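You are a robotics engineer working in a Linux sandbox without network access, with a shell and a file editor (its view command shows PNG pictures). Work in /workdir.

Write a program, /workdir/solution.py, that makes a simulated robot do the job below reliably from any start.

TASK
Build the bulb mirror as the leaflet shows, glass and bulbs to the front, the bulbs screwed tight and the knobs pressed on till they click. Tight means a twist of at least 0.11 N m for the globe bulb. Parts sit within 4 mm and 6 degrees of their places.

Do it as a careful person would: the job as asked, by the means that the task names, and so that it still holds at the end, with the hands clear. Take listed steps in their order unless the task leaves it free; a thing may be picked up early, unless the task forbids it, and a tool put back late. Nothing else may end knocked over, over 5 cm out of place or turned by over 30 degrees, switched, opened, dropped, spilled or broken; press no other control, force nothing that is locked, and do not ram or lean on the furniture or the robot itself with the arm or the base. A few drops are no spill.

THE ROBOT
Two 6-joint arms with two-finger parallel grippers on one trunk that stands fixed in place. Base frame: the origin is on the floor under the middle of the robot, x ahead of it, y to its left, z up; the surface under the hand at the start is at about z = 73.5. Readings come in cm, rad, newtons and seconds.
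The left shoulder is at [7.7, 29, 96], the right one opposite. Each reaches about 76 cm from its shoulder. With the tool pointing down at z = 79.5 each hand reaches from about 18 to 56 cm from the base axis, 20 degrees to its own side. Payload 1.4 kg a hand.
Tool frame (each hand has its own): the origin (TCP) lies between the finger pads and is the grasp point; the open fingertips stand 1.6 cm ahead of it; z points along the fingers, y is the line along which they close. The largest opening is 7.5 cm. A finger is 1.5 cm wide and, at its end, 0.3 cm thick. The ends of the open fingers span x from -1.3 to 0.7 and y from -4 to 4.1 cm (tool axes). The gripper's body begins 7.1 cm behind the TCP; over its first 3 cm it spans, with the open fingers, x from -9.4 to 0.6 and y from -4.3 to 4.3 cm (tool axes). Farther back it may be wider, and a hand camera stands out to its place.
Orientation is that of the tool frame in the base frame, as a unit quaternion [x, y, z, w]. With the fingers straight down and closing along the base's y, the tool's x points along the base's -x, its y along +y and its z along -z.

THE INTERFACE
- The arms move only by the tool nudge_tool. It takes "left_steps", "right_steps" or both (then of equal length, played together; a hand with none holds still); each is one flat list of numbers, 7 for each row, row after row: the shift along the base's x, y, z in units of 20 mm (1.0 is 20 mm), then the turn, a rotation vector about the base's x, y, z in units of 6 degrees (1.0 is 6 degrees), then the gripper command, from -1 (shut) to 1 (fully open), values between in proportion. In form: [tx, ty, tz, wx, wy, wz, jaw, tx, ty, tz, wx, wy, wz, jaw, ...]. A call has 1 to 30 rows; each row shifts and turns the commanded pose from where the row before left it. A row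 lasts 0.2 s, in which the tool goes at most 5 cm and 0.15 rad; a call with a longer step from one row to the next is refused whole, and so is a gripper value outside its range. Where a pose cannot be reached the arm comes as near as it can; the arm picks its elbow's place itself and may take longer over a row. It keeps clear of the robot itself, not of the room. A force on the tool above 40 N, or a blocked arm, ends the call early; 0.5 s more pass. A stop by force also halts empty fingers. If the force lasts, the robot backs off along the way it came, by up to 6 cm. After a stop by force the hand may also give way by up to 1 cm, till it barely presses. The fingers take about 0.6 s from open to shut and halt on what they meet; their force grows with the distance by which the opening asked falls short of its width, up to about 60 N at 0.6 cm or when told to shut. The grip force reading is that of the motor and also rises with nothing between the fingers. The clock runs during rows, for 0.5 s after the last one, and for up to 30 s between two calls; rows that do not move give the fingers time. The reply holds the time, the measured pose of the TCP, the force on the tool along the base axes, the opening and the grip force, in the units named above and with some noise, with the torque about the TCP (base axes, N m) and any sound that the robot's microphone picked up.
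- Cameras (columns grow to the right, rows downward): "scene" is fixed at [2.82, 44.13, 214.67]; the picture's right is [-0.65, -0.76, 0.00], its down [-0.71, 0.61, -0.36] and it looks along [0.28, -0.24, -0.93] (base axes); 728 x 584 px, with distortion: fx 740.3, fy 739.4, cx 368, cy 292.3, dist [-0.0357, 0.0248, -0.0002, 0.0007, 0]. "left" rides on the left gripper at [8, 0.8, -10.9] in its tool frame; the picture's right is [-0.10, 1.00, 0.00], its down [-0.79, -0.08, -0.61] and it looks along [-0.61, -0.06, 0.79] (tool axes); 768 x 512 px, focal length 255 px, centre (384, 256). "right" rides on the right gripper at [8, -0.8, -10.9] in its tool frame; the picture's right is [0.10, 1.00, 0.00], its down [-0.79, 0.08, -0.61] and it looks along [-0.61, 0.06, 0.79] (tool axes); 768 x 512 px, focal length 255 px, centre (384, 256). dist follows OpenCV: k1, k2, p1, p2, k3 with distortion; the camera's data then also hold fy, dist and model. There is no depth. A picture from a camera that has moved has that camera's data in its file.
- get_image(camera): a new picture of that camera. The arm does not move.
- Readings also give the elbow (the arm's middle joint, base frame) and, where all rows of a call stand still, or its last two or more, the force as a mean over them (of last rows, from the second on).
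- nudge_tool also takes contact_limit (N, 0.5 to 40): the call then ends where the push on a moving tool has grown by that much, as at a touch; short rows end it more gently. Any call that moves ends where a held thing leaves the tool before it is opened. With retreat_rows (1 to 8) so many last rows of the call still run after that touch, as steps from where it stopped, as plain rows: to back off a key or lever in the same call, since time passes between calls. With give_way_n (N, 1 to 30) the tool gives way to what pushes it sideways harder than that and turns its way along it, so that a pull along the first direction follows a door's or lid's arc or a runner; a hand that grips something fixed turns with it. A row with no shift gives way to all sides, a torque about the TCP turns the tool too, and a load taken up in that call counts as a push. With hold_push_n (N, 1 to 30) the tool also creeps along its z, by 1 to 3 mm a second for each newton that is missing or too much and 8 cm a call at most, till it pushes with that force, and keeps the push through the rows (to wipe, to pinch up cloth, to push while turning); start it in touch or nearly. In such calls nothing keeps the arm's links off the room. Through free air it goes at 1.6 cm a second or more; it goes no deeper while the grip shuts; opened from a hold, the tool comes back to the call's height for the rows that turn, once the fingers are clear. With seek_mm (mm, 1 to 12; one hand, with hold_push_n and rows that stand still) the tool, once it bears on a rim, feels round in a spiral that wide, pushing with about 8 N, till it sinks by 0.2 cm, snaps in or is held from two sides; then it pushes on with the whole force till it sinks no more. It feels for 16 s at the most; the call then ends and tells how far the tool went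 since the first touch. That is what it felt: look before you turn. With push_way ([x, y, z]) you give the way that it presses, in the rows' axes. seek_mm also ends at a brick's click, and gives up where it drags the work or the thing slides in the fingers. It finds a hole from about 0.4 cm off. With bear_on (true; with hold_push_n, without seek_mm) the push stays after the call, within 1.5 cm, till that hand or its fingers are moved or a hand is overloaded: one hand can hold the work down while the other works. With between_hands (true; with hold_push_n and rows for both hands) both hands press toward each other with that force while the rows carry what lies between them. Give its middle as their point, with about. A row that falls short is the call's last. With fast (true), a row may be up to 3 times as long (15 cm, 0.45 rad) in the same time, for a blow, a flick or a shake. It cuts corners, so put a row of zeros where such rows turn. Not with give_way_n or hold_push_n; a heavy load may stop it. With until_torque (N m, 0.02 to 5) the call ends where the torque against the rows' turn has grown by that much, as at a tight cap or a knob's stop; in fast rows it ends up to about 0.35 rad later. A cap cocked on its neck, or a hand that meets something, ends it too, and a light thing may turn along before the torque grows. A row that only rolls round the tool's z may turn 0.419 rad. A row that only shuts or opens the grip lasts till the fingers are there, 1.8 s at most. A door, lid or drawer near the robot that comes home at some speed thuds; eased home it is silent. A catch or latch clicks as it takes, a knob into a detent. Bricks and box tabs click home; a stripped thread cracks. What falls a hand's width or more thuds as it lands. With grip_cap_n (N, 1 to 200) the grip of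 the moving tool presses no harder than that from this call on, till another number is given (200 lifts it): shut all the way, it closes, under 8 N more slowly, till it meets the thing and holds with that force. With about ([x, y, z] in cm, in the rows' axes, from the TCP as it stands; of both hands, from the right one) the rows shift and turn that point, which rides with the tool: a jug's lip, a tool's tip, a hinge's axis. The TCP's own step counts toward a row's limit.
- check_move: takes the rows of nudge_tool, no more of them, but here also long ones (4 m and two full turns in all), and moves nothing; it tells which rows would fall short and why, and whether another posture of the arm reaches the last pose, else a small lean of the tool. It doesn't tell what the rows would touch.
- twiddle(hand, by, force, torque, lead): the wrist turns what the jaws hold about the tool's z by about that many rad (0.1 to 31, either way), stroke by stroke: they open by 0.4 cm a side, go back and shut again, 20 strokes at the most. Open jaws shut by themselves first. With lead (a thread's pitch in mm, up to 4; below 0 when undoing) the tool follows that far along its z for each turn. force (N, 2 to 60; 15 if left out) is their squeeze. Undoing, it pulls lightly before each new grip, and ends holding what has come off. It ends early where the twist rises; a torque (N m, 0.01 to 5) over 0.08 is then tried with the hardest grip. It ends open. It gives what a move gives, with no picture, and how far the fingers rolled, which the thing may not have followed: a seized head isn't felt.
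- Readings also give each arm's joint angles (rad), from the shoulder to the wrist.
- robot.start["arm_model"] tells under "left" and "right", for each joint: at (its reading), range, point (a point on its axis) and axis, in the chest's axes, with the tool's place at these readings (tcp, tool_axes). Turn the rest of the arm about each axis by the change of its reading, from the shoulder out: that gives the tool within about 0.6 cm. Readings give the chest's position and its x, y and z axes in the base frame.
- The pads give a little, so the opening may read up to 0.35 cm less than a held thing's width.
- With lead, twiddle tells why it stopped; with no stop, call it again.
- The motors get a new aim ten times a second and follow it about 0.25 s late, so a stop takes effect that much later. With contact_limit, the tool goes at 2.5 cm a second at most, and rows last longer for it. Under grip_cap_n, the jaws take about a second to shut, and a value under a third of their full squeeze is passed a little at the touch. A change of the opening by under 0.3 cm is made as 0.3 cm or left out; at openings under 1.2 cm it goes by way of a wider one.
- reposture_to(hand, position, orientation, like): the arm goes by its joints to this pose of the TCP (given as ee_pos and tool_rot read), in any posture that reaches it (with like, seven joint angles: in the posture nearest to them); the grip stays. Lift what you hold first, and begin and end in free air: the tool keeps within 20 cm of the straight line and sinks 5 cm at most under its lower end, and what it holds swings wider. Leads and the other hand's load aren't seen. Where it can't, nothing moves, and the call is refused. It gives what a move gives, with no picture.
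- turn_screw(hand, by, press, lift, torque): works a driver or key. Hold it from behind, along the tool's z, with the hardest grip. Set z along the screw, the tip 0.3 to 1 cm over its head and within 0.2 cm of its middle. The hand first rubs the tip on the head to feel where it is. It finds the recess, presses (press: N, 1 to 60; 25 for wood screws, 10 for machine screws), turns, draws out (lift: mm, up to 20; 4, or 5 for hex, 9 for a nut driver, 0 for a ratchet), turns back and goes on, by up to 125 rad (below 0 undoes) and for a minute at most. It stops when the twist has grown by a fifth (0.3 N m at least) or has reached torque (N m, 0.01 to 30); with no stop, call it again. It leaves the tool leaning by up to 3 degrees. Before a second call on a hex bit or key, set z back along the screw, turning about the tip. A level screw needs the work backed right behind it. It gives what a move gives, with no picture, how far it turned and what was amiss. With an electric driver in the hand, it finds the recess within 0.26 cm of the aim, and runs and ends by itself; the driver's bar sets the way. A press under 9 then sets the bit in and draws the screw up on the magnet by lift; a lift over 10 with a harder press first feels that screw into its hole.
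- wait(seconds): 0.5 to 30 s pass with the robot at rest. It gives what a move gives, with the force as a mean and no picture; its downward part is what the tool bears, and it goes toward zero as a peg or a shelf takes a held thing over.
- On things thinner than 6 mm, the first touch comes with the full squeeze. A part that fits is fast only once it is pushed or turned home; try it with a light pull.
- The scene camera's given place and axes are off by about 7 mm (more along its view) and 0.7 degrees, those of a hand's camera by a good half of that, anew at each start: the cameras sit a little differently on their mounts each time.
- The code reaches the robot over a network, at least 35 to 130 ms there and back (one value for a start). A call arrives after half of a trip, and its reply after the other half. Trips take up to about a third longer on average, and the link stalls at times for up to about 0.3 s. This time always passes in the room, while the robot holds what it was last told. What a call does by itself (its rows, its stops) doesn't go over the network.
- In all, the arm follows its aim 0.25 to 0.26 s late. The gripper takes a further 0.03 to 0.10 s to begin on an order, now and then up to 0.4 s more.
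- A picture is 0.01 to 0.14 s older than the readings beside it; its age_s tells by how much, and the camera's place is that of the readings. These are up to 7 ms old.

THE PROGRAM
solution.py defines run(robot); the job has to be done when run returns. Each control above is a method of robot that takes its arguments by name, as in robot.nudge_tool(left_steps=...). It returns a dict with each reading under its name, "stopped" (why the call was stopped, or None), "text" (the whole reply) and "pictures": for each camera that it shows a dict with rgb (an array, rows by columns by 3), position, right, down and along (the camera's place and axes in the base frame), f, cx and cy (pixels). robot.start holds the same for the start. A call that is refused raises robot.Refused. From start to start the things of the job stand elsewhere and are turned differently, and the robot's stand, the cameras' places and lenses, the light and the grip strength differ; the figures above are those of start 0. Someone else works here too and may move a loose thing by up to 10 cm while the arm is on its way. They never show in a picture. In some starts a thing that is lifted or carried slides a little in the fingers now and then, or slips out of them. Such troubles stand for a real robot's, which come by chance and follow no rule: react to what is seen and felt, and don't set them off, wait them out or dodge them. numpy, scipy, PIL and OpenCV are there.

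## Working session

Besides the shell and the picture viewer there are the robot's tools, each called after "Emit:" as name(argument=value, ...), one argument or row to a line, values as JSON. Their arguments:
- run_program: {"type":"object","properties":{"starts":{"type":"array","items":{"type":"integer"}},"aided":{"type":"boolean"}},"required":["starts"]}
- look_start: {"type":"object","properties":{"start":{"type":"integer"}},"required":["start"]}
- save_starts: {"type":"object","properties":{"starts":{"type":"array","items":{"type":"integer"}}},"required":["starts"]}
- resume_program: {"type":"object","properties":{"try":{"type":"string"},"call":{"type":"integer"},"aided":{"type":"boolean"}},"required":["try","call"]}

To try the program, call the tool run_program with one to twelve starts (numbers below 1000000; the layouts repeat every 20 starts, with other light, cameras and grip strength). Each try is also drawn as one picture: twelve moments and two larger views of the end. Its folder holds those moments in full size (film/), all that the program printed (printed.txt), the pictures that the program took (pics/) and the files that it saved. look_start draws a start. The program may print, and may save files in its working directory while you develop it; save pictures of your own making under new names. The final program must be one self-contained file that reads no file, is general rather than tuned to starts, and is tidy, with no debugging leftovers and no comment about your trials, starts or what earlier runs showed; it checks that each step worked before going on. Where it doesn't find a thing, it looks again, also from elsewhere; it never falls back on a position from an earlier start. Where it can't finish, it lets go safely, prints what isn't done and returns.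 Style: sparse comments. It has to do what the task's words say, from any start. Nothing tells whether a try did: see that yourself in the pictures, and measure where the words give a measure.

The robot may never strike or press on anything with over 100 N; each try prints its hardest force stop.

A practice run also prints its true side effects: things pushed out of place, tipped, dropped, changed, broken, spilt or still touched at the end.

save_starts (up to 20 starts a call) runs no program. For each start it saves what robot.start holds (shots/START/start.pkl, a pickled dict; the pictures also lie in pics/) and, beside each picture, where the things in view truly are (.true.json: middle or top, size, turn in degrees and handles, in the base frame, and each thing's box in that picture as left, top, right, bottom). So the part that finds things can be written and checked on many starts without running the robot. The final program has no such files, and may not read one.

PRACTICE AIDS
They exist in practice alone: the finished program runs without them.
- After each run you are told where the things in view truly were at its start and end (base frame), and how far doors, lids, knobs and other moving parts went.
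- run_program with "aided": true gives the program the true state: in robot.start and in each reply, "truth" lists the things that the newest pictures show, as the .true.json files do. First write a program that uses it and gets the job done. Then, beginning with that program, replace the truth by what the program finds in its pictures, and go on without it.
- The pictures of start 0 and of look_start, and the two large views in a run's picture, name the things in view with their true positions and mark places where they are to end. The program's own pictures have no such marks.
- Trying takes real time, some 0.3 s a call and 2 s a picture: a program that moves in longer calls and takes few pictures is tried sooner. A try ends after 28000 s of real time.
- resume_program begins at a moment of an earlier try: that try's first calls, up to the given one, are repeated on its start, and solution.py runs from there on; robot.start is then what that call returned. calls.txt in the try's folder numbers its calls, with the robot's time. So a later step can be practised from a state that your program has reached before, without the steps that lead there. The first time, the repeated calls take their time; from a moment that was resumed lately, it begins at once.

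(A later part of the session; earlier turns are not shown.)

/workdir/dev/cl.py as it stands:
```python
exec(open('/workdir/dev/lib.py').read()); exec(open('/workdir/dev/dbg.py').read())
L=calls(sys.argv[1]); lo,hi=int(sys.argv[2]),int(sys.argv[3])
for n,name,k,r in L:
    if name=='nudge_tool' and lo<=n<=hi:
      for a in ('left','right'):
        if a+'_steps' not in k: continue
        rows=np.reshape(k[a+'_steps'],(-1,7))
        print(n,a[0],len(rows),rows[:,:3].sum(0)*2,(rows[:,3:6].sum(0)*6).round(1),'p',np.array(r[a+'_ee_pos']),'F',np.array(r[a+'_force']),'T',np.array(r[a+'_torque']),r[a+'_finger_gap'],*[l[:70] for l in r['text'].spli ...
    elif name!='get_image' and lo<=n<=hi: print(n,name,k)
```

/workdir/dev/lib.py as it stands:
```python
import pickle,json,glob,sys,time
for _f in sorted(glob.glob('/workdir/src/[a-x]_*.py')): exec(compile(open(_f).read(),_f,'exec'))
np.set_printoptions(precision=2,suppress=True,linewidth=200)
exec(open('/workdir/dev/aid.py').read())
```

```bash
cd /workdir; cat dev/bl.py; python3 dev/bl.py 029_start97 029_start98 029_start99 029_start91 029_start95 029_start85 029_start87 029_start90 | cut -c1-250
```

```text
import sys,re
for r in sys.argv[1:]:
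    print('==',r); out=''
    on=False
    for l in open(f'/workdir/runs/{r}/log.txt'):
        w=l.replace('[',' ').replace(']',' ').split()
        if not w: continue
        if w[0]=='SEAT':
            on=w[2]=='bulb'
            if on: out+='\n'+w[1]+w[3][0]+' '
        if not on: continue
        if w[0]=='cap': out+='c'+w[1][1:]+' '
        if w[0]=='near': out+='n(%s,%s) '%(w[3],w[4])
        if w[0]=='press': out+='%s:%s '%(w[5],w[-1])
        if w[0]=='first': out+='F%s '%w[5]
        if w[0]=='started': out+='S(%s,%s,%s) '%(w[3],w[4],w[5])
        if w[0]=='released': out+='R%s '%w[-1]
        if w[0]=='stroke' and w[4]=='False': out+='t%s '%w[3]
        if w[0]=='left': out+='L(%s,%s,%s) '%(w[3],w[4],w[5])
        if w[0]=='TROUBLE': out+='TROUBLE '+' '.join(w[2:7])+' '
        if w[:2]==['checkpoint','lined']: out+='\n    @%s '%w[3]
    print(out)
== 029_start97

8r c.69 c.63 c.71 n(-0.1,0.16) n(0.14,-0.37) n(-0.14,-0.16) n(0.14,0.21) 
    @540 1.29:2.4 0.95:2.0 0.61:3.3 F0.58 S(0.03,0.01,0.49) R0.4 t727 t728 L(0.05,0.08,0.05) 
9r c.59 c.44 c.65 n(0.16,0.14) n(0.13,-0.01) 
    @616 1.28:-0.1 0.95:-0.1 0.55:1.5 0.4:4.6 F0.39 S(0.06,-0.06,0.39) R1.5 t717 t717 L(0.02,0.01,-0.05) 
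10r c.58 c.56 c.37 c.5 c.44 c.59 n(0.17,0.17) n(-0.02,-0.25) n(-0.07,0.05) 
    @750 1.37:2.5 1.03:2.7 0.6:4.9 c.39 c.57 n(-0.01,0.07) 
    @774 1.26:-0.8 1.03:-0.7 0.66:-0.9 0.45:1.0 0.32:5.1 F-0.19 S(0.05,0.01,0.35) R0.6 t722 t723 L(-0.03,0.06,-0.05) 
11r c.47 c.38 c.54 n(0.02,0.) 
    @848 1.34:1.3 0.91:0.8 0.64:7.3 F0.56 S(0.02,-0.56,0.79) R0.2 TROUBLE Lost('the bulb is not where TROUBLE Failed('the bulb cannot be found') 
11r c.64 c.74 c.73 n(0.03,-0.01) 
    @924 1.39:0.2 1.05:1.3 0.62:0.4 0.35:6.5 F0.17 S(0.13,0.02,0.4) R0.9 t717 t718 L(0.1,0.08,-0.16) 
12r c.35 c.42 c.45 n(0.09,-0.23) n(0.06,0.2) n(0.04,0.03) 
    @1013 1.23:-0.8 0.86:1.0 0.7:0.7 0.3:0.5 -0.06:2.5 F-0.21 S(0.02,-0.06,0.38) R0.3 t720 t721 L(-0.03,0.08,-0.15) TROUBLE Missing('a bulb is missing') fill TROUBLE Missing('a bulb is missing') fill 
== 029_start98

8r c.48 c.72 c.47 n(0.09,0.07) 
    @649 1.26:1.4 0.9:-0.4 0.65:3.6 F0.5 S(-0.12,-0.07,0.81) R0.4 TROUBLE Lost('the bulb is not where TROUBLE Failed('the bulb cannot be found') 
8r c.64 c.53 c.62 n(-0.1,0.08) n(-0.04,-0.03) 
    @728 1.29:0.7 0.91:-0.0 0.52:0.8 0.29:7.4 F0.27 S(-0.11,-0.01,0.53) R0.7 t720 t733 L(0.13,0.05,-0.06) 
9r c.68 c.56 c.76 n(-0.05,0.03) 
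    @832 1.27:-1.3 0.89:-0.1 0.67:2.4 0.59:6.7 F0.46 S(-0.01,0.04,0.5) R0.4 t725 t727 L(-0.03,0.05,-0.07) 
10r c.62 c.55 n(0.01,0.08) 
    @908 1.25:0.3 0.97:0.2 0.6:0.1 0.3:2.5 -0.06:4.6 F-0.22 S(-0.01,0.04,0.42) R0.2 t720 t721 L(0.14,0.08,-0.11) 
11r c.41 c.35 c.41 n(-0.02,0.18) n(-0.01,-0.21) n(0.01,-0.13) n(-0.06,0.09) 
    @984 1.28:2.0 0.91:1.0 0.54:3.6 F0.42 S(-0.08,0.02,0.43) R1.0 t722 t723 L(0.,0.05,-0.08) 
12r c.76 c.62 c.75 n(0.12,-0.11) n(0.08,0.09) 
    @1054 1.22:2.7 0.92:2.8 c.83 c.53 c.7 n(-0.02,0.05) 
    @1077 1.23:-0.2 0.9:-0.8 0.52:-1.3 0.22:0.4 0.02:0.5 F-0.22 S(-0.02,-0.07,0.43) R0.4 t720 t721 L(0.07,0.05,-0.02) TROUBLE Missing('a bulb is missing') fill TROUBLE Missing('a bulb is missing') fill 
== 029_start99

8l c.62 c.63 c.61 n(0.08,-0.18) n(0.05,0.06) 
    @451 1.21:-0.5 0.88:-0.3 0.62:1.4 0.53:10.0 F0.43 S(-0.07,-0.01,0.51) R0.9 t799 t800 L(-0.07,0.09,0.04) 
9r c.61 c.6 c.37 c.75 c.7 c.67 n(0.04,0.04) 
    @533 1.23:-0.2 0.89:-0.4 0.47:3.7 F0.4 S(0.,0.02,0.45) R0.3 t800 t801 L(-0.02,0.11,0.01) 
10r c.74 c.79 c.6 n(0.22,-0.25) n(-0.11,0.4) n(0.06,-0.14) n(0.04,-0.08) 
    @624 1.28:2.1 0.96:0.4 0.63:2.7 0.34:2.1 0.15:5.4 F-0.12 S(-0.01,0.04,0.43) R0.2 t708 t712 L(0.,0.05,0.06) 
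11r c.68 c.67 c.52 n(0.19,-0.19) n(-0.08,0.15) n(0.08,-0.14) n(0.04,-0.02) 
    @701 1.32:0.6 1.05:0.3 0.66:1.1 0.42:2.2 0.25:7.3 F-0.2 S(-0.03,0.06,0.41) R0.7 t722 t723 L(-0.01,0.05,-0.09) 
12r c.66 c.45 c.4 n(0.05,-0.11) 
    @781 1.26:0.2 0.9:-0.4 0.58:-0.4 0.26:1.4 -0.02:0.6 F-0.24 S(-0.02,-0.11,0.37) R0.5 t714 t719 L(-0.04,0.09,-0.27) 
13r c.73 c.76 c.69 n(0.09,-0.2) n(0.09,-0.16) n(0.01,-0.05) 
    @858 1.14:0.5 0.88:0.3 0.42:0.4 0.2:2.8 0.03:2.0 F-0.15 S(0.14,0.04,0.15) R0.4 t707 t719 L(0.06,-0.22,0.83) TROUBLE Lost('the pane is not where TROUBLE NoPlan('there is no place for TROUBLE NoPlan('there is no place for TROUBLE NoPlan('there is n
== 029_start91

8r c.65 c.66 c.61 n(-0.02,0.16) n(0.01,-0.14) n(0.04,-0.13) n(0.14,-0.) 
    @439 1.19:1.3 0.97:1.6 0.58:1.5 0.43:8.9 F0.36 S(-0.01,0.01,0.54) R0.1 t722 t736 L(0.04,0.06,-0.03) 
9r c.61 c.45 c.55 n(0.16,-0.05) n(0.03,-0.06) 
    @543 1.4:1.0 0.96:1.7 0.6:0.9 0.51:5.7 F0.41 S(0.06,-0.03,0.41) R0.9 t713 t714 L(0.01,0.08,-0.03) 
10r c.8 c.76 c.75 n(0.14,-0.02) n(0.11,0.08) n(0.02,0.09) 
    @651 1.33:0.2 1.04:-2.1 0.68:-1.3 0.41:0.7 0.29:4.0 F-0.05 S(0.02,0.01,0.38) R0.2 t722 t723 L(0.04,0.1,-0.09) 
11r c.59 c.53 c.47 n(0.21,-0.04) n(0.07,0.08) 
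    @727 1.31:0.5 0.96:0.7 0.66:1.5 0.42:4.9 F0.26 S(0.09,-0.06,0.46) R0.7 t718 t719 L(0.09,0.05,-0.1) 
12r c.69 c.73 c.57 n(0.09,-0.01) 
    @810 1.29:-0.7 1.02:-0.4 0.68:0.4 0.33:-0.7 0.05:1.4 F-0.24 S(-0.01,-0.1,0.42) R0.1 t719 t720 L(0.03,0.05,-0.1) 
13r c.54 c.63 c.65 n(-0.07,-0.16) n(-0.11,0.14) n(0.08,0.07) 
    @885 1.24:2.2 0.84:1.9 0.59:2.7 0.26:2.3 0.03:5.2 F-0.17 S(-0.01,-0.08,0.41) R0.1 t720 t722 L(0.07,0.03,-0.08) 
== 029_start95

8r c.71 c.51 c.71 n(-0.13,0.1) n(0.12,-0.16) n(0.15,-0.14) n(-0.07,0.11) 
    @492 1.33:-0.1 0.99:-0.3 0.76:3.6 F0.58 S(-0.09,0.02,0.61) R0.8 t836 t837 L(-0.08,0.02,0.02) 
9r c.76 c.77 c.71 n(0.04,-0.08) 
    @595 1.29:0.1 0.94:0.5 0.51:0.2 0.45:6.4 F0.35 S(0.06,0.01,0.42) R0.2 t734 t735 L(-0.01,0.06,-0.11) 
10r c.72 c.75 c.75 n(-0.05,0.1) 
    @680 1.25:0.5 0.86:0.3 0.59:2.5 0.46:3.8 F0.2 S(-0.01,-0.,0.41) R0.5 t712 t713 L(0.04,-0.06,-0.48) 
11r c.52 c.6 c.43 n(0.03,0.04) 
    @753 1.36:0.0 0.92:1.3 0.65:-0.1 0.42:3.6 F0.12 S(0.03,-0.07,0.43) R0.7 t710 t717 L(0.12,-0.05,0.) 
12r c.42 c.44 c.43 n(0.03,-0.01) 
    @829 1.21:0.5 0.85:0.2 0.5:-0.2 0.23:0.5 0.:1.6 F-0.16 S(-0.05,-0.2,0.46) R0.2 t721 t722 L(-0.02,0.04,-0.21) 
13r c.72 c.73 c.8 n(0.12,-0.1) n(0.01,0.08) 
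    @900 1.23:-0.4 0.86:-0.5 0.57:-0.1 0.21:1.7 -0.04:1.0 F-0.27 S(0.04,-0.1,0.41) R0.6 t718 t719 L(0.03,-0.,0.03) 
== 029_start85

8r c.58 c.43 c.45 n(0.03,-0.14) 
    @508 1.24:-1.2 0.93:1.7 0.66:1.6 0.28:3.0 F0.28 S(0.06,0.,0.46) R0.9 t752 t757 L(-0.1,0.07,-0.01) 
9r c.54 c.48 c.48 n(0.09,-0.06) 
    @638 1.3:-0.8 0.92:-0.2 0.63:-0.0 0.46:5.3 F0.36 S(-0.01,-0.04,0.47) R0.5 t734 t735 L(0.03,0.04,-0.01) 
10r c.57 c.55 c.52 n(-0.05,-0.1) n(-0.17,0.19) n(0.19,-0.19) n(-0.09,0.08) 
    @725 1.24:-1.1 0.97:-0.5 0.64:1.2 0.38:2.9 F0.22 S(0.02,-0.05,0.19) R1.6 t720 t721 L(0.1,0.04,-0.13) 
11r c.4 c.3 c.32 c.42 c.44 c.31 c.51 c.71 c.73 n(0.04,-0.08) 
    @812 1.17:-0.5 0.93:-1.2 0.65:-0.2 0.35:3.7 F0.2 S(0.02,-0.01,0.45) R0.5 t719 t720 L(0.06,0.02,-0.13) 
12r c.58 c.52 c.67 n(-0.05,0.12) 
    @902 1.35:0.1 0.93:-0.5 0.54:-0.6 0.26:-0.3 0.02:1.5 F-0.17 S(0.04,-0.08,0.36) R0.4 t716 t719 L(0.05,0.04,-0.19) 
13r c.39 c.37 c.44 n(-0.06,-0.06) 
    @975 1.31:-1.0 0.95:0.6 0.58:0.5 0.23:2.2 0.09:1.0 0.:1.2 F-0.14 S(0.04,-0.05,0.47) R0.6 t719 t719 L(0.11,0.01,0.08) 
== 029_start87

8l TROUBLE Failed('the bulb has been moved') 
8l c.67 c.67 c.73 TROUBLE NoPlan('the bulb cannot be fitted c.61 c.7 c.54 
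8l c.62 c.67 c.54 n(0.03,-0.02) 
    @659 1.39:-0.0 1.09:-1.4 0.71:-1.0 0.48:11.5 F0.33 S(-0.08,0.03,0.5) R0.5 t722 t724 L(-0.02,0.06,-0.01) 
9r c.52 c.57 c.58 n(0.06,-0.08) 
    @736 1.42:-0.8 0.9:0.7 0.59:0.7 0.48:6.4 F0.34 S(-0.09,-0.,0.45) R0.8 t785 t790 L(-0.07,0.12,-0.01) 
10r c.72 c.65 c.81 n(-0.17,0.18) n(-0.04,-0.04) 
    @817 1.27:1.4 1.04:2.2 0.76:4.9 F0.65 S(-0.06,0.1,0.86) c.72 c.81 c.79 n(-0.08,0.37) n(0.15,-0.16) n(0.02,0.) 
    @847 1.42:1.0 0.98:-1.1 0.66:0.9 0.38:4.5 F0.09 S(-0.05,-0.04,0.59) R0.8 t802 t806 L(0.17,0.07,-0.09) 
11r c.65 c.73 c.7 n(-0.04,0.03) 
    @957 1.31:-0.6 1.:0.3 0.69:0.4 0.48:4.0 F0.26 S(0.03,0.02,0.45) R0.4 t716 t720 L(0.07,0.03,-0.02) 
12r c.79 c.74 c.71 n(0.07,-0.11) n(0.04,-0.03) 
    @1038 1.29:1.6 0.87:0.6 0.45:2.0 0.17:2.4 0.06:4.2 F-0.16 S(0.02,-0.07,0.42) R0.6 t719 t719 L(0.08,0.08,-0.1) 
13r c.69 c.69 c.61 n(-0.,0.15) n(0.07,-0.22) n(0.05,-0.15) n(-0.05,0.3) 
    @1114 1.17:1.7 0.78:1.6 0.48:3.4 F0.37 S(-0.01,0.03,0.47) R0.4 t713 t719 L(0.01,0.07,-0.1) 
== 029_start90

8r c.51 c.46 c.36 c.5 c.42 c.6 n(0.02,0.12) n(0.07,-0.02) 
    @419 1.27:-0.1 0.92:1.3 0.6:1.5 0.44:4.8 F0.24 S(-0.03,-0.04,0.53) R0.5 t749 t751 L(-0.01,0.06,-0.05) 
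9r c.49 c.62 c.52 n(0.02,-0.05) 
    @505 1.4:0.7 1.04:0.1 0.67:-1.1 0.49:6.7 F0.41 S(0.08,-0.07,0.56) R1.2 t710 t716 L(0.06,-0.05,-0.06) 
10r c.31 c.31 c.33 c.33 c.52 c.36 c.53 c.52 c.44 n(0.04,-0.07) 
    @635 1.34:0.3 0.96:0.2 0.67:1.3 0.43:4.0 F0.22 S(0.04,-0.,0.39) R0.5 t720 t721 L(0.04,0.04,-0.05) 
11r c.58 c.39 c.68 n(0.03,-0.) 
    @707 1.31:-1.7 0.95:-0.7 0.62:1.1 0.35:2.9 F0.22 S(0.03,-0.09,0.43) R0.8 t714 t715 L(0.07,0.03,-0.21) 
12r c.58 c.56 c.58 n(0.07,-0.05) 
    @791 1.35:0.5 1.01:0.8 0.59:2.2 0.35:3.0 F0.22 S(-0.03,-0.02,0.43) R0.3 t721 t721 L(0.06,0.07,-0.1) 
13r c.57 c.56 c.7 n(0.02,-0.01) 
    @869 1.31:1.4 0.87:1.4 0.56:0.4 0.29:2.0 -0.05:3.7 F-0.19 S(0.02,-0.07,0.41) R0.3 t718 t718 L(0.04,0.02,-0.07) 
```

```bash
cd /workdir; awk '/SEAT 13/{f=1} f' runs/029_start99/log.txt | cut -c1-230 | sed -n 16,75p; python3 dev/cl.py 029_start99 893 906 | cut -c1-170
```

```text
  look 849 r ra0.67/2/1 bu0.76/1/2 fi0.84/1/1 bu0.79/0/1 po0.56/1/1 ba0.81/1/1 kn0.89/1/0 bu0.54/1/0 bu0.70/0/0 kn0.88/1/0 bu0.61/1/0 po0.65/1/0 pa0.77/0/1
  look 852 l ra0.81/1/2 fi0.85/1/1 bu0.55/0/3 bu0.83/2/1 ba0.86/0/0 po0.76/1/0 bu0.51/2/0
seen 852 d [0.03 0.16 2.37] [0.2 0.2 0.1] sd [0.3 0.5 0.3] F [ 1.   -0.1  -0.04] gap 3.73
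  look 854 r ra0.66/1/1 ba0.79/1/1 po0.50/0/0 fi0.79/0/0 kn0.84/0/0 po0.71/0/0 kn0.91/0/0 bu0.83/0/2 bu0.75/1/0 bu0.72/1/0 bu0.51/1/0 pa0.76/0/1
  look 855 l ra0.68/2/0 po0.73/1/0 ba0.75/1/0 fi0.80/1/0 bu0.58/1/0 bu0.67/2/0 bu0.42/1/1
near 856 d [ 0.09 -0.2   1.61] [-0.3  0.   0.6] sd [0.3 0.4 0.3] F [1.34 0.31 1.05] gap 3.73
near 857 d [ 0.09 -0.16  1.59] [-0.2 -0.  -0.1] sd [0.3 0.5 0.3] F [-0.32 -1.2  -0.48] gap 3.73
near 858 d [ 0.01 -0.05  1.5 ] [-0.   0.  -0.3] sd [0.4 0.5 0.3] F [-0.8  -1.2  -0.06] gap 3.73
checkpoint lined up 858 t 1668.4
press 859 d [-0.08  0.17  1.14] [ 0.2 -0.2 -0.8] sd [0.4 0.5 0.3] F [1.52 1.1  0.44] gap 3.73 0.5
press 860 d [-0.02  0.1   0.88] [ 0.2 -0.1 -1.1] sd [0.4 0.5 0.4] F [ 1.01 -0.2   0.26] gap 3.73 0.3
press 861 d [0.06 0.06 0.42] [-0.2  0.1  0.3] sd [0.5 0.6 0.4] F [ 0.81 -0.1   0.37] gap 3.73 0.4
press 862 d [0.02 0.07 0.2 ] [-0.1 -0.   0.2] sd [0.5 0.6 0.4] F [ 2.61 -0.08  2.7 ] gap 3.73 2.8
press 863 d [0.05 0.06 0.03] [-0.1 -0.1  0.2] sd [0.5 0.6 0.4] F [ 1.28 -0.39  1.95] gap 3.73 2.0
first 865 d [ 0.13  0.13 -0.15] [   0.6   -0.2 -150.1] sd [0.8 1.  0.5] F [-0.17  0.8   0.8 ] gap 3.73 150.2
  look 867 r bu0.75/1/2 po0.47/1/3 bu0.29/2/1 bu0.29/2/1 ra0.68/2/1 pa0.94/1/2 bu0.60/4/1
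  look 868 l ra0.65/1/1 bu0.52/1/0 po0.67/1/1 fi0.80/1/1 bu0.71/1/1 bu0.44/2/3
started 868 d [0.14 0.04 0.15] [  -4.4    2.7 -150.2] sd [0.7 1.6 1.1] F [0.42 1.49 0.71] gap 3.73
plumb 0.57
  look 871 r po0.47/2/3 bu0.46/3/1 bu0.42/2/1 ra0.68/1/1 bu0.58/2/1 bu0.80/1/7 pa0.92/0/2
  look 872 l ra0.80/1/1 bu0.54/1/0 po0.63/1/1 ba0.93/1/1 fi0.80/0/1 bu0.73/1/1 bu0.67/2/2
released 872 d [0.04 0.01 0.47] [-0.1  0.2 -0.1] sd [0.3 0.6 1.1] F [-0.51 -0.6  -0.28] gap 5.03 0.4
  look 874 r ra0.65/2/1 fi0.81/1/1 bu0.66/2/1 bu0.73/1/1 po0.50/2/1 ba0.78/2/1 bu0.62/1/0 bu0.55/2/1 kn0.85/0/1 po0.80/0/0 pa0.77/1/1
stroke 0 150 300 True [ 0.15 -0.7   1.3 ] 3.75
  look 880 r ra0.52/2/1 fi0.43/1/1 bu0.31/1/1 bu0.18/1/1 po0.38/1/1 kn0.83/2/1 ba0.77/1/1 bu0.29/2/1 bu0.36/1/0 pa0.77/0/1
stroke 1 149 448 True [-0.13 -0.4  -0.89] 3.73
stroke 2 150 598 True [ 2.17 -0.1  -0.78] 3.73
   !891 stopped in row 19 (right hand): the torque grew by the amount asked; the commanded pose is 
stroke 3 110 707 False [ 1.91 -0.7   0.14] 3.7
   !896 stopped in row 8 (right hand): the torque grew by the amount asked; the commanded pose is  
stroke 4 11 719 False [1.02 0.1  0.56] 3.85
  look 897 r kn0.84/2/3 po0.63/2/2 kn0.90/1/1 bu0.49/1/1 bu0.75/1/1 ra0.65/1/1 bu0.15/1/1 bu0.56/1/1 fi0.82/1/1 pa0.65/1/1 ba0.71/2/1
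  look 898 l ra0.72/2/1 bu0.54/1/0 po0.70/1/1 fi0.84/1/1 bu0.87/1/1
plumb -0.5
  look 903 r ba0.85/1/2 kn0.86/0/1 po0.54/1/1 kn0.80/1/0 po0.62/2/1 bu0.74/1/1 bu0.71/1/1 bu0.66/1/0 ra0.61/1/0 bu0.67/0/0 bu0.17/0/1 fi0.85/0/0 pa0.68/1/1
left 903 d [ 0.06 -0.22  0.83] [ 2.4  0.3 -0.2] sd [0.9 0.9 0.9] F [-0.91 -1.1  -0.27] gap 5.05 -6.8
checkpoint done 903 t 1763.0
  look 905 l ra0.80/1/1 bu0.83/2/1 fi0.87/1/1 bu0.73/1/1 bu0.72/2/1 bu0.62/1/0 fr0.90/1/1 kn0.93/1/0 ba0.84/1/0 kn0.93/1/0 bu0.66/1/0 bu0.58/1/1 po0.77/1/0 po0.77/0/1 pa0.89/0/1
  look 907 r ra0.72/1/2 fi0.57/3/1 bu0.74/1/1 bu0.72/1/1 kn0.87/1/0 po0.62/1/0 bu0.63/1/0 bu0.57/0/0 ba0.78/1/0 kn0.83/0/0 bu0.58/0/0 po0.74/0/0 bu0.58/1/0 pa0.76/0/1
  look 909 l fr0.81/1/2 bu0.63/0/1 ra0.88/0/1 bu0.81/2/1 bu0.83/1/0 kn0.85/2/0 po0.75/0/0 ba0.50/2/0 kn0.77/2/1 pa0.98/0/2
  look 911 r ra0.83/1/2 bu0.71/3/1 kn0.85/1/1 ba0.65/2/0 bu0.78/1/0 kn0.80/1/0 po0.76/1/0 bu0.55/1/0 fr0.74/1/0 pa0.91/1/2
  look 913 l ra0.88/1/1 fr0.80/1/1 bu0.71/0/1 bu0.78/1/1 fi0.79/1/1 kn0.88/1/0 ba0.71/2/0 bu0.68/0/0 po0.87/0/0 pa0.75/1/1
  look 915 r ra0.85/2/1 bu0.66/0/1 kn0.86/1/1 po0.75/1/0 ba0.71/1/1 bu0.63/1/0 bu0.76/0/0 kn0.86/0/0 bu0.55/0/0 po0.63/0/0 bu0.50/1/0 fr0.67/1/0 pa0.86/1/1
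TROUBLE 915 Lost('the pane is not where it was') inspect
  look 918 l ra0.78/2/1 bu0.74/0/0 fr0.90/1/1 kn0.92/1/0 bu0.90/0/0 ba0.76/2/0 bu0.72/1/0 po0.63/1/0 kn0.90/0/0 bu0.80/0/0 po0.71/0/0 bu0.69/0/0 bu0.69/1/0 pa0.92/0/0
  look 920 l ra0.66/2/2 bu0.65/3/1 bu0.67/0/0 bu0.64/1/0 fr0.84/1/0 po0.77/0/0 kn0.92/0/0 ba0.59/0/0 kn0.87/1/0 pa0.45/0/2
checkpoint done 920 t 1798.7
checkpoint done 920 t 1798.7
TROUBLE 920 NoPlan('there is no place for the mirror from which a pane can be fitted') choose_stand < relocate < fill < <lambda>
TROUBLE 921 NoPlan('there is no place for the mirror from which a pane can be fitted') choose_stand < relocate < fill < <lambda>
TROUBLE 921 NoPlan('there is no place for the mirror from which a pane can be fitted') choose_stand < relocate < fill < <lambda>
TROUBLE 921 NoPlan('there is no place for the mirror from which a pane can be fitted') choose_stand < relocate < fill < <lambda>
TROUBLE 921 NoPlan('there is no place for the mirror from which a pane can be fitted') choose_stand < relocate < fill < <lambda>
TROUBLE 921 NoPlan('there is no place for the mirror from which a pane can be fitted') choose_stand < relocate < fill < <lambda>
TROUBLE 921 NoPlan('there is no place for the mirror from which a pane can be fitted') choose_stand < relocate < fill < <lambda>
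Not done: a pane is not fitted.
TIME 2849 127
893 r 18 [-0.23 -0.22 -0.43] [-110.2    4.1   -2.9] p [42.58  6.47 94.74] F [1.1 0.2 0.8] T [-0.01  0.01 -0.02] 5.0 
894 r 5 [-0.01  0.34  0.39] [2.  1.2 0.4] p [42.53  6.69 94.91] F [ 0.6  1.  -0.9] T [0.03 0.03 0.01] 5.0 
895 r 1 [0. 0. 0.] [0. 0. 0.] p [42.53  6.7  94.92] F [ 0.4  1.  -0.1] T [-0.05 -0.04 -0.02] 3.85 {'grip_cap_n': 32}
896 r 26 [ 0.18 -0.02  0.19] [77.8 -3.3  0.9] p [42.62  6.65 94.93] F [-0.6 -1.   0.1] T [-0.12  0.1   0.06] 3.85 stopped in row 8 (right hand): the torque grew by the am
899 r 3 [ 0.52  0.04 -0.26] [ 0.  -0.1 -0. ] p [42.92  6.58 94.85] F [-3.5 -2.4  1.6] T [-0.05  0.45  0.17] 3.85 
900 r 1 [0. 0. 0.] [0. 0. 0.] p [42.86  6.56 94.91] F [-0.5  0.5 -0.8] T [ 0.    0.02 -0.01] 5.05 
901 r 7 [-3.66 -0.27  0.26] [-0.6  0.2 -1. ] p [39.59  6.47 94.68] F [ 0.7  1.6 -1.7] T [-0.01  0.    0.03] 5.05 
902 r 6 [-2.99  0.03 -0.11] [0.  0.2 0. ] p [36.65  6.58 94.56] F [ 0.3  0.9 -1.1] T [-0.05  0.01  0.02] 5.05 
904 l 20 [-13.79  14.83  -6.18] [-80.5  41.2  40.7] p [40.19 17.74 96.29] F [0.5 0.  0.4] T [0.06 0.02 0.02] 5.05 
906 r 10 [-2.04 -0.35 -4.11] [14.5 27.6 24. ] p [34.62  6.13 90.85] F [ 0.2  1.6 -1.2] T [ 0.06 -0.02 -0.01] 5.05 
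```

```bash
cd /workdir; wc -l src/*.py; cat src/j_fit.py
```

```text
   211 src/a_geom.py
   225 src/b_shape.py
   356 src/c_see.py
   116 src/d_arm.py
   284 src/e_rig.py
   202 src/f_find.py
   216 src/g_grasp.py
   311 src/h_plan.py
   412 src/i_hands.py
   332 src/j_fit.py
   312 src/k_build.py
    11 src/l_run.py
  2988 total


# ---------------------------------------------------------------- fitting parts

ROCKING = 1.3


def stroke_of(ease):
    """The turn of a bulb at which its strokes begin and their span in degrees, off the joints' limits if possible."""
    for least, enough in ((1.45, 9), (1.2, 7), (0, 0)):
        length, end = longest_run(ease > least)
        if length >= enough:
            return end - max(length - 11, 0) // 2, 15 * min(length - 1, 10)


class Fitter(Hands):
    """Puts held parts into their seats."""

    def jostle(self, tipped=0.0):
        """Allows for the mirror having shifted a little under the hand, and for its frame rocking by some degrees."""
        parts, lean = [t for t in self.mirror() if t is not self.base], spread(0, (tipped, 0, 0))
        self.belief.loosen(self.base, spread((0.08, 0.08, 0), (0, 0, 0.4)))
        self.belief.loosen(self.base, lean / 4, self.base.local @ move(0, 6, 0))
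        self.belief.loosen_together([t for t in parts if t.kind != 'knob'], lean, move(0, POCKET_Y, 2))
        for thing in parts:
            self.belief.loosen(thing, spread((0.02, 0.02, 0.01), 0.1))

    def orient(self, arm, seat, thing):
        """Picks the best of the alike ways for a held part to sit; gives the degrees that a bulb can then be turned."""
        ease = self.rate_seat(arm, seat, grasp=inv(thing.local))[:, 0]
        if ease.max() < 0:
            ease = self.rate_seat(arm, seat)[:, norm((seat.how.grasps - inv(thing.local)).reshape(-1, 16)).argmin()]
        start, span = stroke_of(ease) if thing.kind == 'bulb' else (ease.argmax(), 0)
        if ease.max() < 0 or thing.kind == 'bulb' and span < 45:
            raise NoPlan(f'the {thing.kind} cannot be fitted as it is held')
        self.belief.respin(thing, inv(seat.how.twins[start]))
        return span

    def cap_seen(self, bulb):
        """Whether the newest picture shows the neck and cap of a bulb where they are believed to be."""
        found = self.belief.match(self.view, bulb, -1.7)
        self.note('cap', found and round(found.score, 2), found and round(found.surprise, 1), bulb.local[:3, 2] / DEG)
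        return bool(found and found.score > 0.38 and found.surprise < 3)

    def show(self, arm, bulb):
        """Rolls a bulb before the other hand's camera, to see how it leans in the fingers."""
        viewer, rng, count = self.other(arm), self.belief.rng, 700
        poses = tool(rng.uniform((26, -10, 92), (42, 14, 108), (count, 3)), -arm.side * rng.uniform(10, 70, count),
                     rng.uniform(20, 80, count), rng.uniform(-180, 180, count))
        q = arm.solve(poses[:, None] @ bulb.local @ rz([-55, 0, 55]) @ inv(bulb.local))
        q = q[joint_room(q).min(1) > 10]
        free = self.clearance(arm, q, self.obstacles(arm, other_arm=False), load=(bulb, bulb.local))
        q = q[free.reshape(-1, 3).min(1) > 3.5]
        for rolls in q[np.argsort(abs(q[:, 0] - arm.q).max(1) + rng.normal(0, 0.15, len(q)))[:4]]:
            self.travel(arm, arm.pose(rolls[0]))
            T = bulb.pose()
            if not self.watch(viewer, around(T, 2, (-5, -2.5)), rolls, (11, 17), lambda u: -4 * abs(u @ T[:3, 2] + 0.15)):
                continue
            self.belief.loosen(bulb, spread(0.06, (8, 8, 8)), EYE)
            shown = []
            for roll in rolls:
                if shown:
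                    self.go(arm, roll)
                shown.append(self.spot(viewer, bulb) and self.cap_seen(bulb))
            if shown[-1] and sum(shown) > 1:
                return
        raise Failed('the cap of a bulb cannot be seen')

    def line_up(self, arm, seat, thing):
        """Holds a part just clear of its seat and squares it up in the pictures of both hands; gives the onlooker."""
        how, viewer = seat.how, self.other(arm)
        host = seat.hosts[0].thing if seat.hosts else self.base
        slipped = spread((0.06, 0.01, 0.06), (0.2, 1, 0.2))

        def at(height):
            return self.seat_pose(seat) @ move(0, 0, how.stroke + height)

        self.travel(arm, at(2.0) @ inv(thing.local))
        self.belief.loosen(thing, slipped, EYE)
        self.spot(arm, thing)
        seen = self.mirror_seen()
        sweep = arm.solve(at(np.linspace(-how.stroke, 2, 4)) @ inv(thing.local))
        sweep = [*sweep, arm.solve(at(-how.stroke) @ inv(thing.local) @ move(0, 0, -4))]
        if thing.kind == 'bulb':
            sweep += list(arm.solve(at(0) @ rz(-np.arange(30, 151, 30)) @ inv(thing.local)))
        sweep = [q for q in sweep if joint_room(q) > 0]
        keys = how.keys if thing.kind in ('pane', 'rail') else how.keys.mean(0)[None]
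        self.carry_to(arm, thing, at(1.2))
        for key in keys[np.argsort(-norm(apply(at(0), keys) - viewer.shoulder[:3, 3]))]:
            R = at(0)[:3, :3]
            doubt = R.T @ self.belief.doubt(thing, host, apply(at(0), key)) @ R
            weak = R[:, :2] @ np.linalg.eigh(doubt[:2, :2])[1][:, 1]
            slope = 0.5 if thing.kind in ('post', 'pane') else 0.15
            points = around(at(0) @ move(key), 1.5 if thing.kind == 'bulb' else 2.2, (0.2, 1.6))
            watching = self.watch(viewer, points, sweep, rate=lambda u: -2.5 * abs(u @ R[:, 2] - slope) - 1.5 * abs(u @ weak))
            if watching:
                self.spot(viewer, thing)
                seen = self.mirror_seen() or seen
            self.note('seen', arm, thing, self.seat_pose(seat))
        if not seen:
            raise Lost(self.base)
        if not watching:
            self.make_way(viewer, sweep)
            self.travel(arm, at(2.0) @ inv(thing.local))
        self.carry_to(arm, thing, at(0.7))
        self.look(arm)
        if watching:
            self.spot(viewer, thing)
        for _ in range(4):
            self.carry_to(arm, thing, at(0.3))
            self.note('near', arm, thing, self.seat_pose(seat))
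            if self.miss(thing, self.seat_pose(seat))[0] < (0.13 if thing.kind in SMALL else 0.1):
                break
        return viewer if watching else arm

    def swing(self, arm, hub, degrees, feed=0.0, **options):
        """Turns the hand about a hub's z, following the thread; gives the degrees made."""
        arm.anchor()
        before, a = arm.pose(), np.linspace(0, degrees, int(abs(degrees) / 2) + 2)[1:]
        advance = move(0, 0, a / 360 * PITCH - feed * np.minimum(abs(a) / 15, 1))
        self.trace(arm, hub @ rz(a) @ advance @ inv(hub) @ before, **options)
        return abs(difference(arm.pose(), before)[3:] @ hub[:3, 2]) / DEG

    def hub(self, seat, bulb):
        return frame(self.seat_pose(seat)[:3, :3], bulb.pose()[:3, 3])

    def set_back(self, seat):
        """How far the play of the posts in the base has let a socket go back."""
        return np.mean([post.thing.local[1, 2] for post in self.seats[:2]]) * (seat.local[2, 3] - 1.5)

    def look_again(self, arm, viewer):
        self.jostle(ROCKING)
        for eye in dict.fromkeys((arm, viewer)):
            self.look(eye)

    def plumb(self, arm, seat):
        """Stands the frame upright by the bulb in the hand."""
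        if abs(shift := self.set_back(seat)) > 0.2:
            self.step(arm, move(-self.base.pose()[:3, 1] * shift) @ arm.pose())
            self.note('plumb', round(shift, 2))
            undo = move(0, POCKET_Y, 1.5) @ rx(shift / (seat.local[2, 3] - 1.5) / DEG) @ move(0, -POCKET_Y, -1.5)
            for thing in self.mirror():
                if thing.kind not in ('base', 'knob'):
                    thing.local = undo @ thing.local

    def feed(self, arm, bulb, goal, floor):
        """Moves a bulb into its socket until it resists; gives the heights and pushes on the way."""
        rest, felt = arm.force, []
        arm.brace()
        for _ in range(12):
            height = self.miss(bulb, goal)[1]
            moved = self.carry_to(arm, bulb, goal @ move(0, 0, max(height - 0.35, floor - 0.1)))
            felt.append((self.miss(bulb, goal)[1], (arm.force - rest) @ goal[:3, 2]))
            self.note('press', arm, bulb, goal, felt[-1][1])
            if not moved or felt[-1][0] < floor or felt[-1][1] > 2.8:
                break
        return felt

    def start_thread(self, arm, seat, bulb, viewer, span):
        """Feeds a bulb up to the thread and gives it a first stroke; gives its degrees and whether all went well."""
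        start = TURNS * PITCH
        felt = self.feed(arm, bulb, self.seat_pose(seat), start - 0.5 + min(self.set_back(seat), 0))
        if felt[-1][0] > start + 0.22 or sum(height > start + 0.22 and push > 2.2 for height, push in felt) > 1:
            self.relax(arm)
            return 0, False
        hub = self.hub(seat, bulb)
        angle = self.swing(arm, hub, -span, speed=2.5, until_torque=0.3)
        self.note('first', arm, bulb, self.seat_pose(seat), angle)
        if angle < 40:
            return angle, False
        arm.anchor()
        self.line(arm, move(hub[:3, 2] * np.clip(arm.force @ hub[:3, 2] / 12, 0, 0.35)) @ arm.pose())
        self.belief.loosen(bulb, spread((0.08, 0.02, 0.08), (2.5, 2.5, 0)), bulb.local)
        self.look_again(arm, viewer)
        self.note('started', arm, bulb, self.seat_pose(seat))
        aside, height = self.miss(bulb, self.seat_pose(seat))
        return angle, aside < 0.6 and height < start + 0.25

    def unscrew(self, arm, seat, bulb, degrees):
        """Turns a bulb back and tells whether it then comes out under a light pull."""
        hub = self.hub(seat, bulb)
        self.swing(arm, hub, degrees + 10, speed=2.5)
        arm.anchor()
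        start = arm.pose()
        self.line(arm, move(hub[:3, 2] * 1.4) @ start, 0.5, rest=2)
        self.note('pulled', arm.force @ hub[:3, :3])
        if arm.force @ hub[:3, 2] > -4.5:
            return True
        self.line(arm, start, 0.5)
        self.swing(arm, hub, -degrees - 10, speed=2.5, until_torque=0.3)
        return False

    def has_caught(self, arm, seat, bulb, viewer):
        """Whether a bulb that has just been let go stays straight."""
        self.jostle(ROCKING)
        self.belief.loosen(bulb, spread((0, 0, 0.15), (5, 5, 0)), bulb.local @ PIVOT)
        seen = [self.sighted(self.look(eye), bulb) for eye in dict.fromkeys((arm, viewer))]
        sag = norm(apply(inv(self.seat_pose(seat)), bulb.pose()[:3, 3])[:2])
        self.note('released', arm, bulb, self.seat_pose(seat), sag * 10)
        return any(seen) and sag < 0.3

    def screw_in(self, arm, seat, bulb, viewer, span):
        """Starts a bulb in its thread and tightens it; gives False, holding it, if it never caught."""
        angle, started = self.start_thread(arm, seat, bulb, viewer, span)
        if not started and (not angle or self.unscrew(arm, seat, bulb, angle)):
            return False
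        self.plumb(arm, seat)
        grasp, seat.turned = frame(inv(bulb.local)[:3, :3], np.zeros(3)), angle
        for sure in (False, True):
            self.fix(seat, bulb, (TURNS - angle / 360) * PITCH)
            self.grip(arm, 2 * BULB_RADIUS + 1.0)
            if sure or self.has_caught(arm, seat, bulb, viewer):
                break
            self.step(arm, frame(arm.pose()[:3, :3], bulb.pose()[:3, 3]))
            self.clasp(arm, bulb, 2 * BULB_RADIUS)
            seat.thing = None
            if self.unscrew(arm, seat, bulb, angle):
                return False
        self.tighten(arm, seat, viewer, grasp, span)
        return True

    def swing_back(self, arm, seat, grasp, careful):
        """Rolls the open fingers back round a bulb, up to a stroke's start; gives the degrees that they fall short."""
        bulb, hub = seat.thing, self.hub(seat, seat.thing)
        now = heading((inv(hub) @ arm.pose() @ inv(grasp))[:3, 0])
        angles = np.linspace(now, 0, int(abs(now) / 2) + 3)[1:]
        free = joint_room(arm.solve(hub @ rz(angles) @ grasp)) > 1.5
        angles = angles[free.argmax():][:max(leading(free[free.argmax():]), 1)]
        arm.anchor()
        self.trace(arm, hub @ rz(angles) @ grasp, 3.6)
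        if careful or norm(arm.force) > 4:
            self.sighted(self.look(arm), bulb, [(bulb, spread(0.15, 0.2))])
        goal = self.hub(seat, bulb) @ rz(angles[-1]) @ grasp
        if norm(difference(goal, arm.pose())[:3]) > 0.17:
            self.step(arm, goal)
        return -angles[-1]

    def tighten(self, arm, seat, viewer, grasp, span):
        """Turns a bulb, from open fingers, until its twist has stopped several strokes running."""
        bulb, stops = seat.thing, 0
        for stroke in range(26):
            reach = span - self.swing_back(arm, seat, grasp, stroke < 2)
            if reach < 25:
                raise NoPlan('the hand has no room to turn a bulb')
            squeeze = GRIP['bulb'] + (12 if seat.turned > 270 * TURNS else 0)
            if abs(self.grip(arm, 0, grip_cap_n=squeeze) - 2 * BULB_RADIUS) > 0.6:
                raise Lost(bulb)
            hub, feed = self.hub(seat, bulb), 0.2 * (stroke == 0 or seat.turned > 420 * TURNS)
            angle = self.swing(arm, hub, -reach, feed, speed=1.5 if stops else 3.2, until_torque=0.2 + 0.04 * stops)
            self.note('stroke', stroke, round(angle), round(seat.turned + angle), not self.reply['stopped'], arm.force @ hub[:3, :3], arm.gap)
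            bulb.local = bulb.local @ move(0, 0, -min(angle, max(360 * TURNS - seat.turned, 0)) / 360 * PITCH)
            seat.turned += angle
            stops = 0 if not self.reply['stopped'] else stops + 1 if angle < 45 else 1
            if stops >= (2 if seat.turned > 320 * TURNS else 4):
                self.look_again(arm, viewer)
                return self.plumb(arm, seat)
            self.grip(arm, 2 * BULB_RADIUS + 1.0)
        self.flaws.append('a bulb does not get tight')

    def resume(self, seat):
        """Takes hold of a bulb again that was left part of the way in, and tightens it."""
        options = [(arm, grasp, *stroke_of(ease)) for arm in self.free_arms()
                   for grasp, ease in zip(seat.how.grasps, self.rate_seat(arm, seat).T)]
        arm, grasp, start, span = max(options, key=lambda option: option[3] - 90 * abs(option[1][0, 2]))
        if span < 45:
            return False
        bulb, grasp = seat.thing, seat.how.twins[start] @ grasp
        self.close_in(arm, bulb, inv(bulb.pose()) @ self.hub(seat, bulb) @ grasp, 2 * BULB_RADIUS + 1.2)
        self.tighten(arm, seat, arm, grasp, span)
        self.leave(arm, seat, arm)
        return True

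    def fix(self, seat, thing, height=0.0):
        home = inv(self.base.pose()) @ self.seat_pose(seat) @ move(0, 0, height)
        self.belief.put(thing, self.base, home, spread((0.04, 0.04, 0.15), (0.6, 0.6, 0.5)), home)
        seat.thing = thing

    def insert(self, arm, seat, thing, viewer, span):
        """Slides or screws a lined-up part home; tells whether it got there."""
        if thing.kind == 'bulb':
            return self.screw_in(arm, seat, thing, viewer, span)
        self.press(arm, thing, self.seat_pose(seat))
        self.relax(arm)
        if thing.kind == 'knob':
            home = self.heard('snap', 'click')
        else:
            self.belief.loosen(thing, spread((0.15, 0.02, 0.15), (0.6, 2, 0.6)), EYE)
            self.jostle()
            self.spot(viewer, thing)
            home = self.miss(thing, self.seat_pose(seat))[1] < 0.4
        self.note('pressed', arm, thing, self.seat_pose(seat))
        if home:
            self.fix(seat, thing)
        return home

    def withdraw(self, arm, seat, thing):
        goal = self.seat_pose(seat)
        arm.anchor()
        self.line(arm, move(goal[:3, 2] * (seat.how.stroke + 2 - self.miss(thing, goal)[1])) @ arm.pose(), 0.8)
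        self.belief.loosen(thing, spread((0.1, 0.02, 0.1), (1, 3, 1)), EYE)
        self.jostle(ROCKING * (thing.kind == 'bulb'))
        self.spot(arm, thing)

    def fit(self, arm, seat, thing):
        """Puts a held part into its seat."""
        for _ in range(4):
            if thing.kind == 'bulb':
                self.show(arm, thing)
            span = self.orient(arm, seat, thing)
            viewer = self.line_up(arm, seat, thing)
            self.note('lined up')
            if self.insert(arm, seat, thing, viewer, span):
                break
            self.withdraw(arm, seat, thing)
        else:
            raise Failed(f'the {thing.kind} does not go in')
        self.leave(arm, seat, viewer)

    def leave(self, arm, seat, viewer):
        """Lets go of a fitted part and sees that it stays."""
        thing, seat.done = seat.thing, True
        self.let_go(arm, arm.gap + 0.1 + 0.2 * (thing.kind == 'bulb'))
        self.jostle(ROCKING * (thing.kind == 'bulb'))
        if not any(self.in_seat(self.look(eye), seat) for eye in dict.fromkeys((arm, viewer))):
            raise Lost(thing)
        self.note('left', arm, thing, self.base.pose() @ seat.local, 10 * self.set_back(seat) if thing.kind == 'bulb' else 0)

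    def in_seat(self, view, seat):
        thing = seat.thing
        seen = self.sighted(view, thing, [(thing, spread((0.1, 0.1, 0.5), 1), thing.local)])
        aside, height = self.miss(thing, self.seat_pose(seat))
        return seen and aside < 0.45 and height < (0.9 if thing.kind == 'bulb' else 0.45)
```

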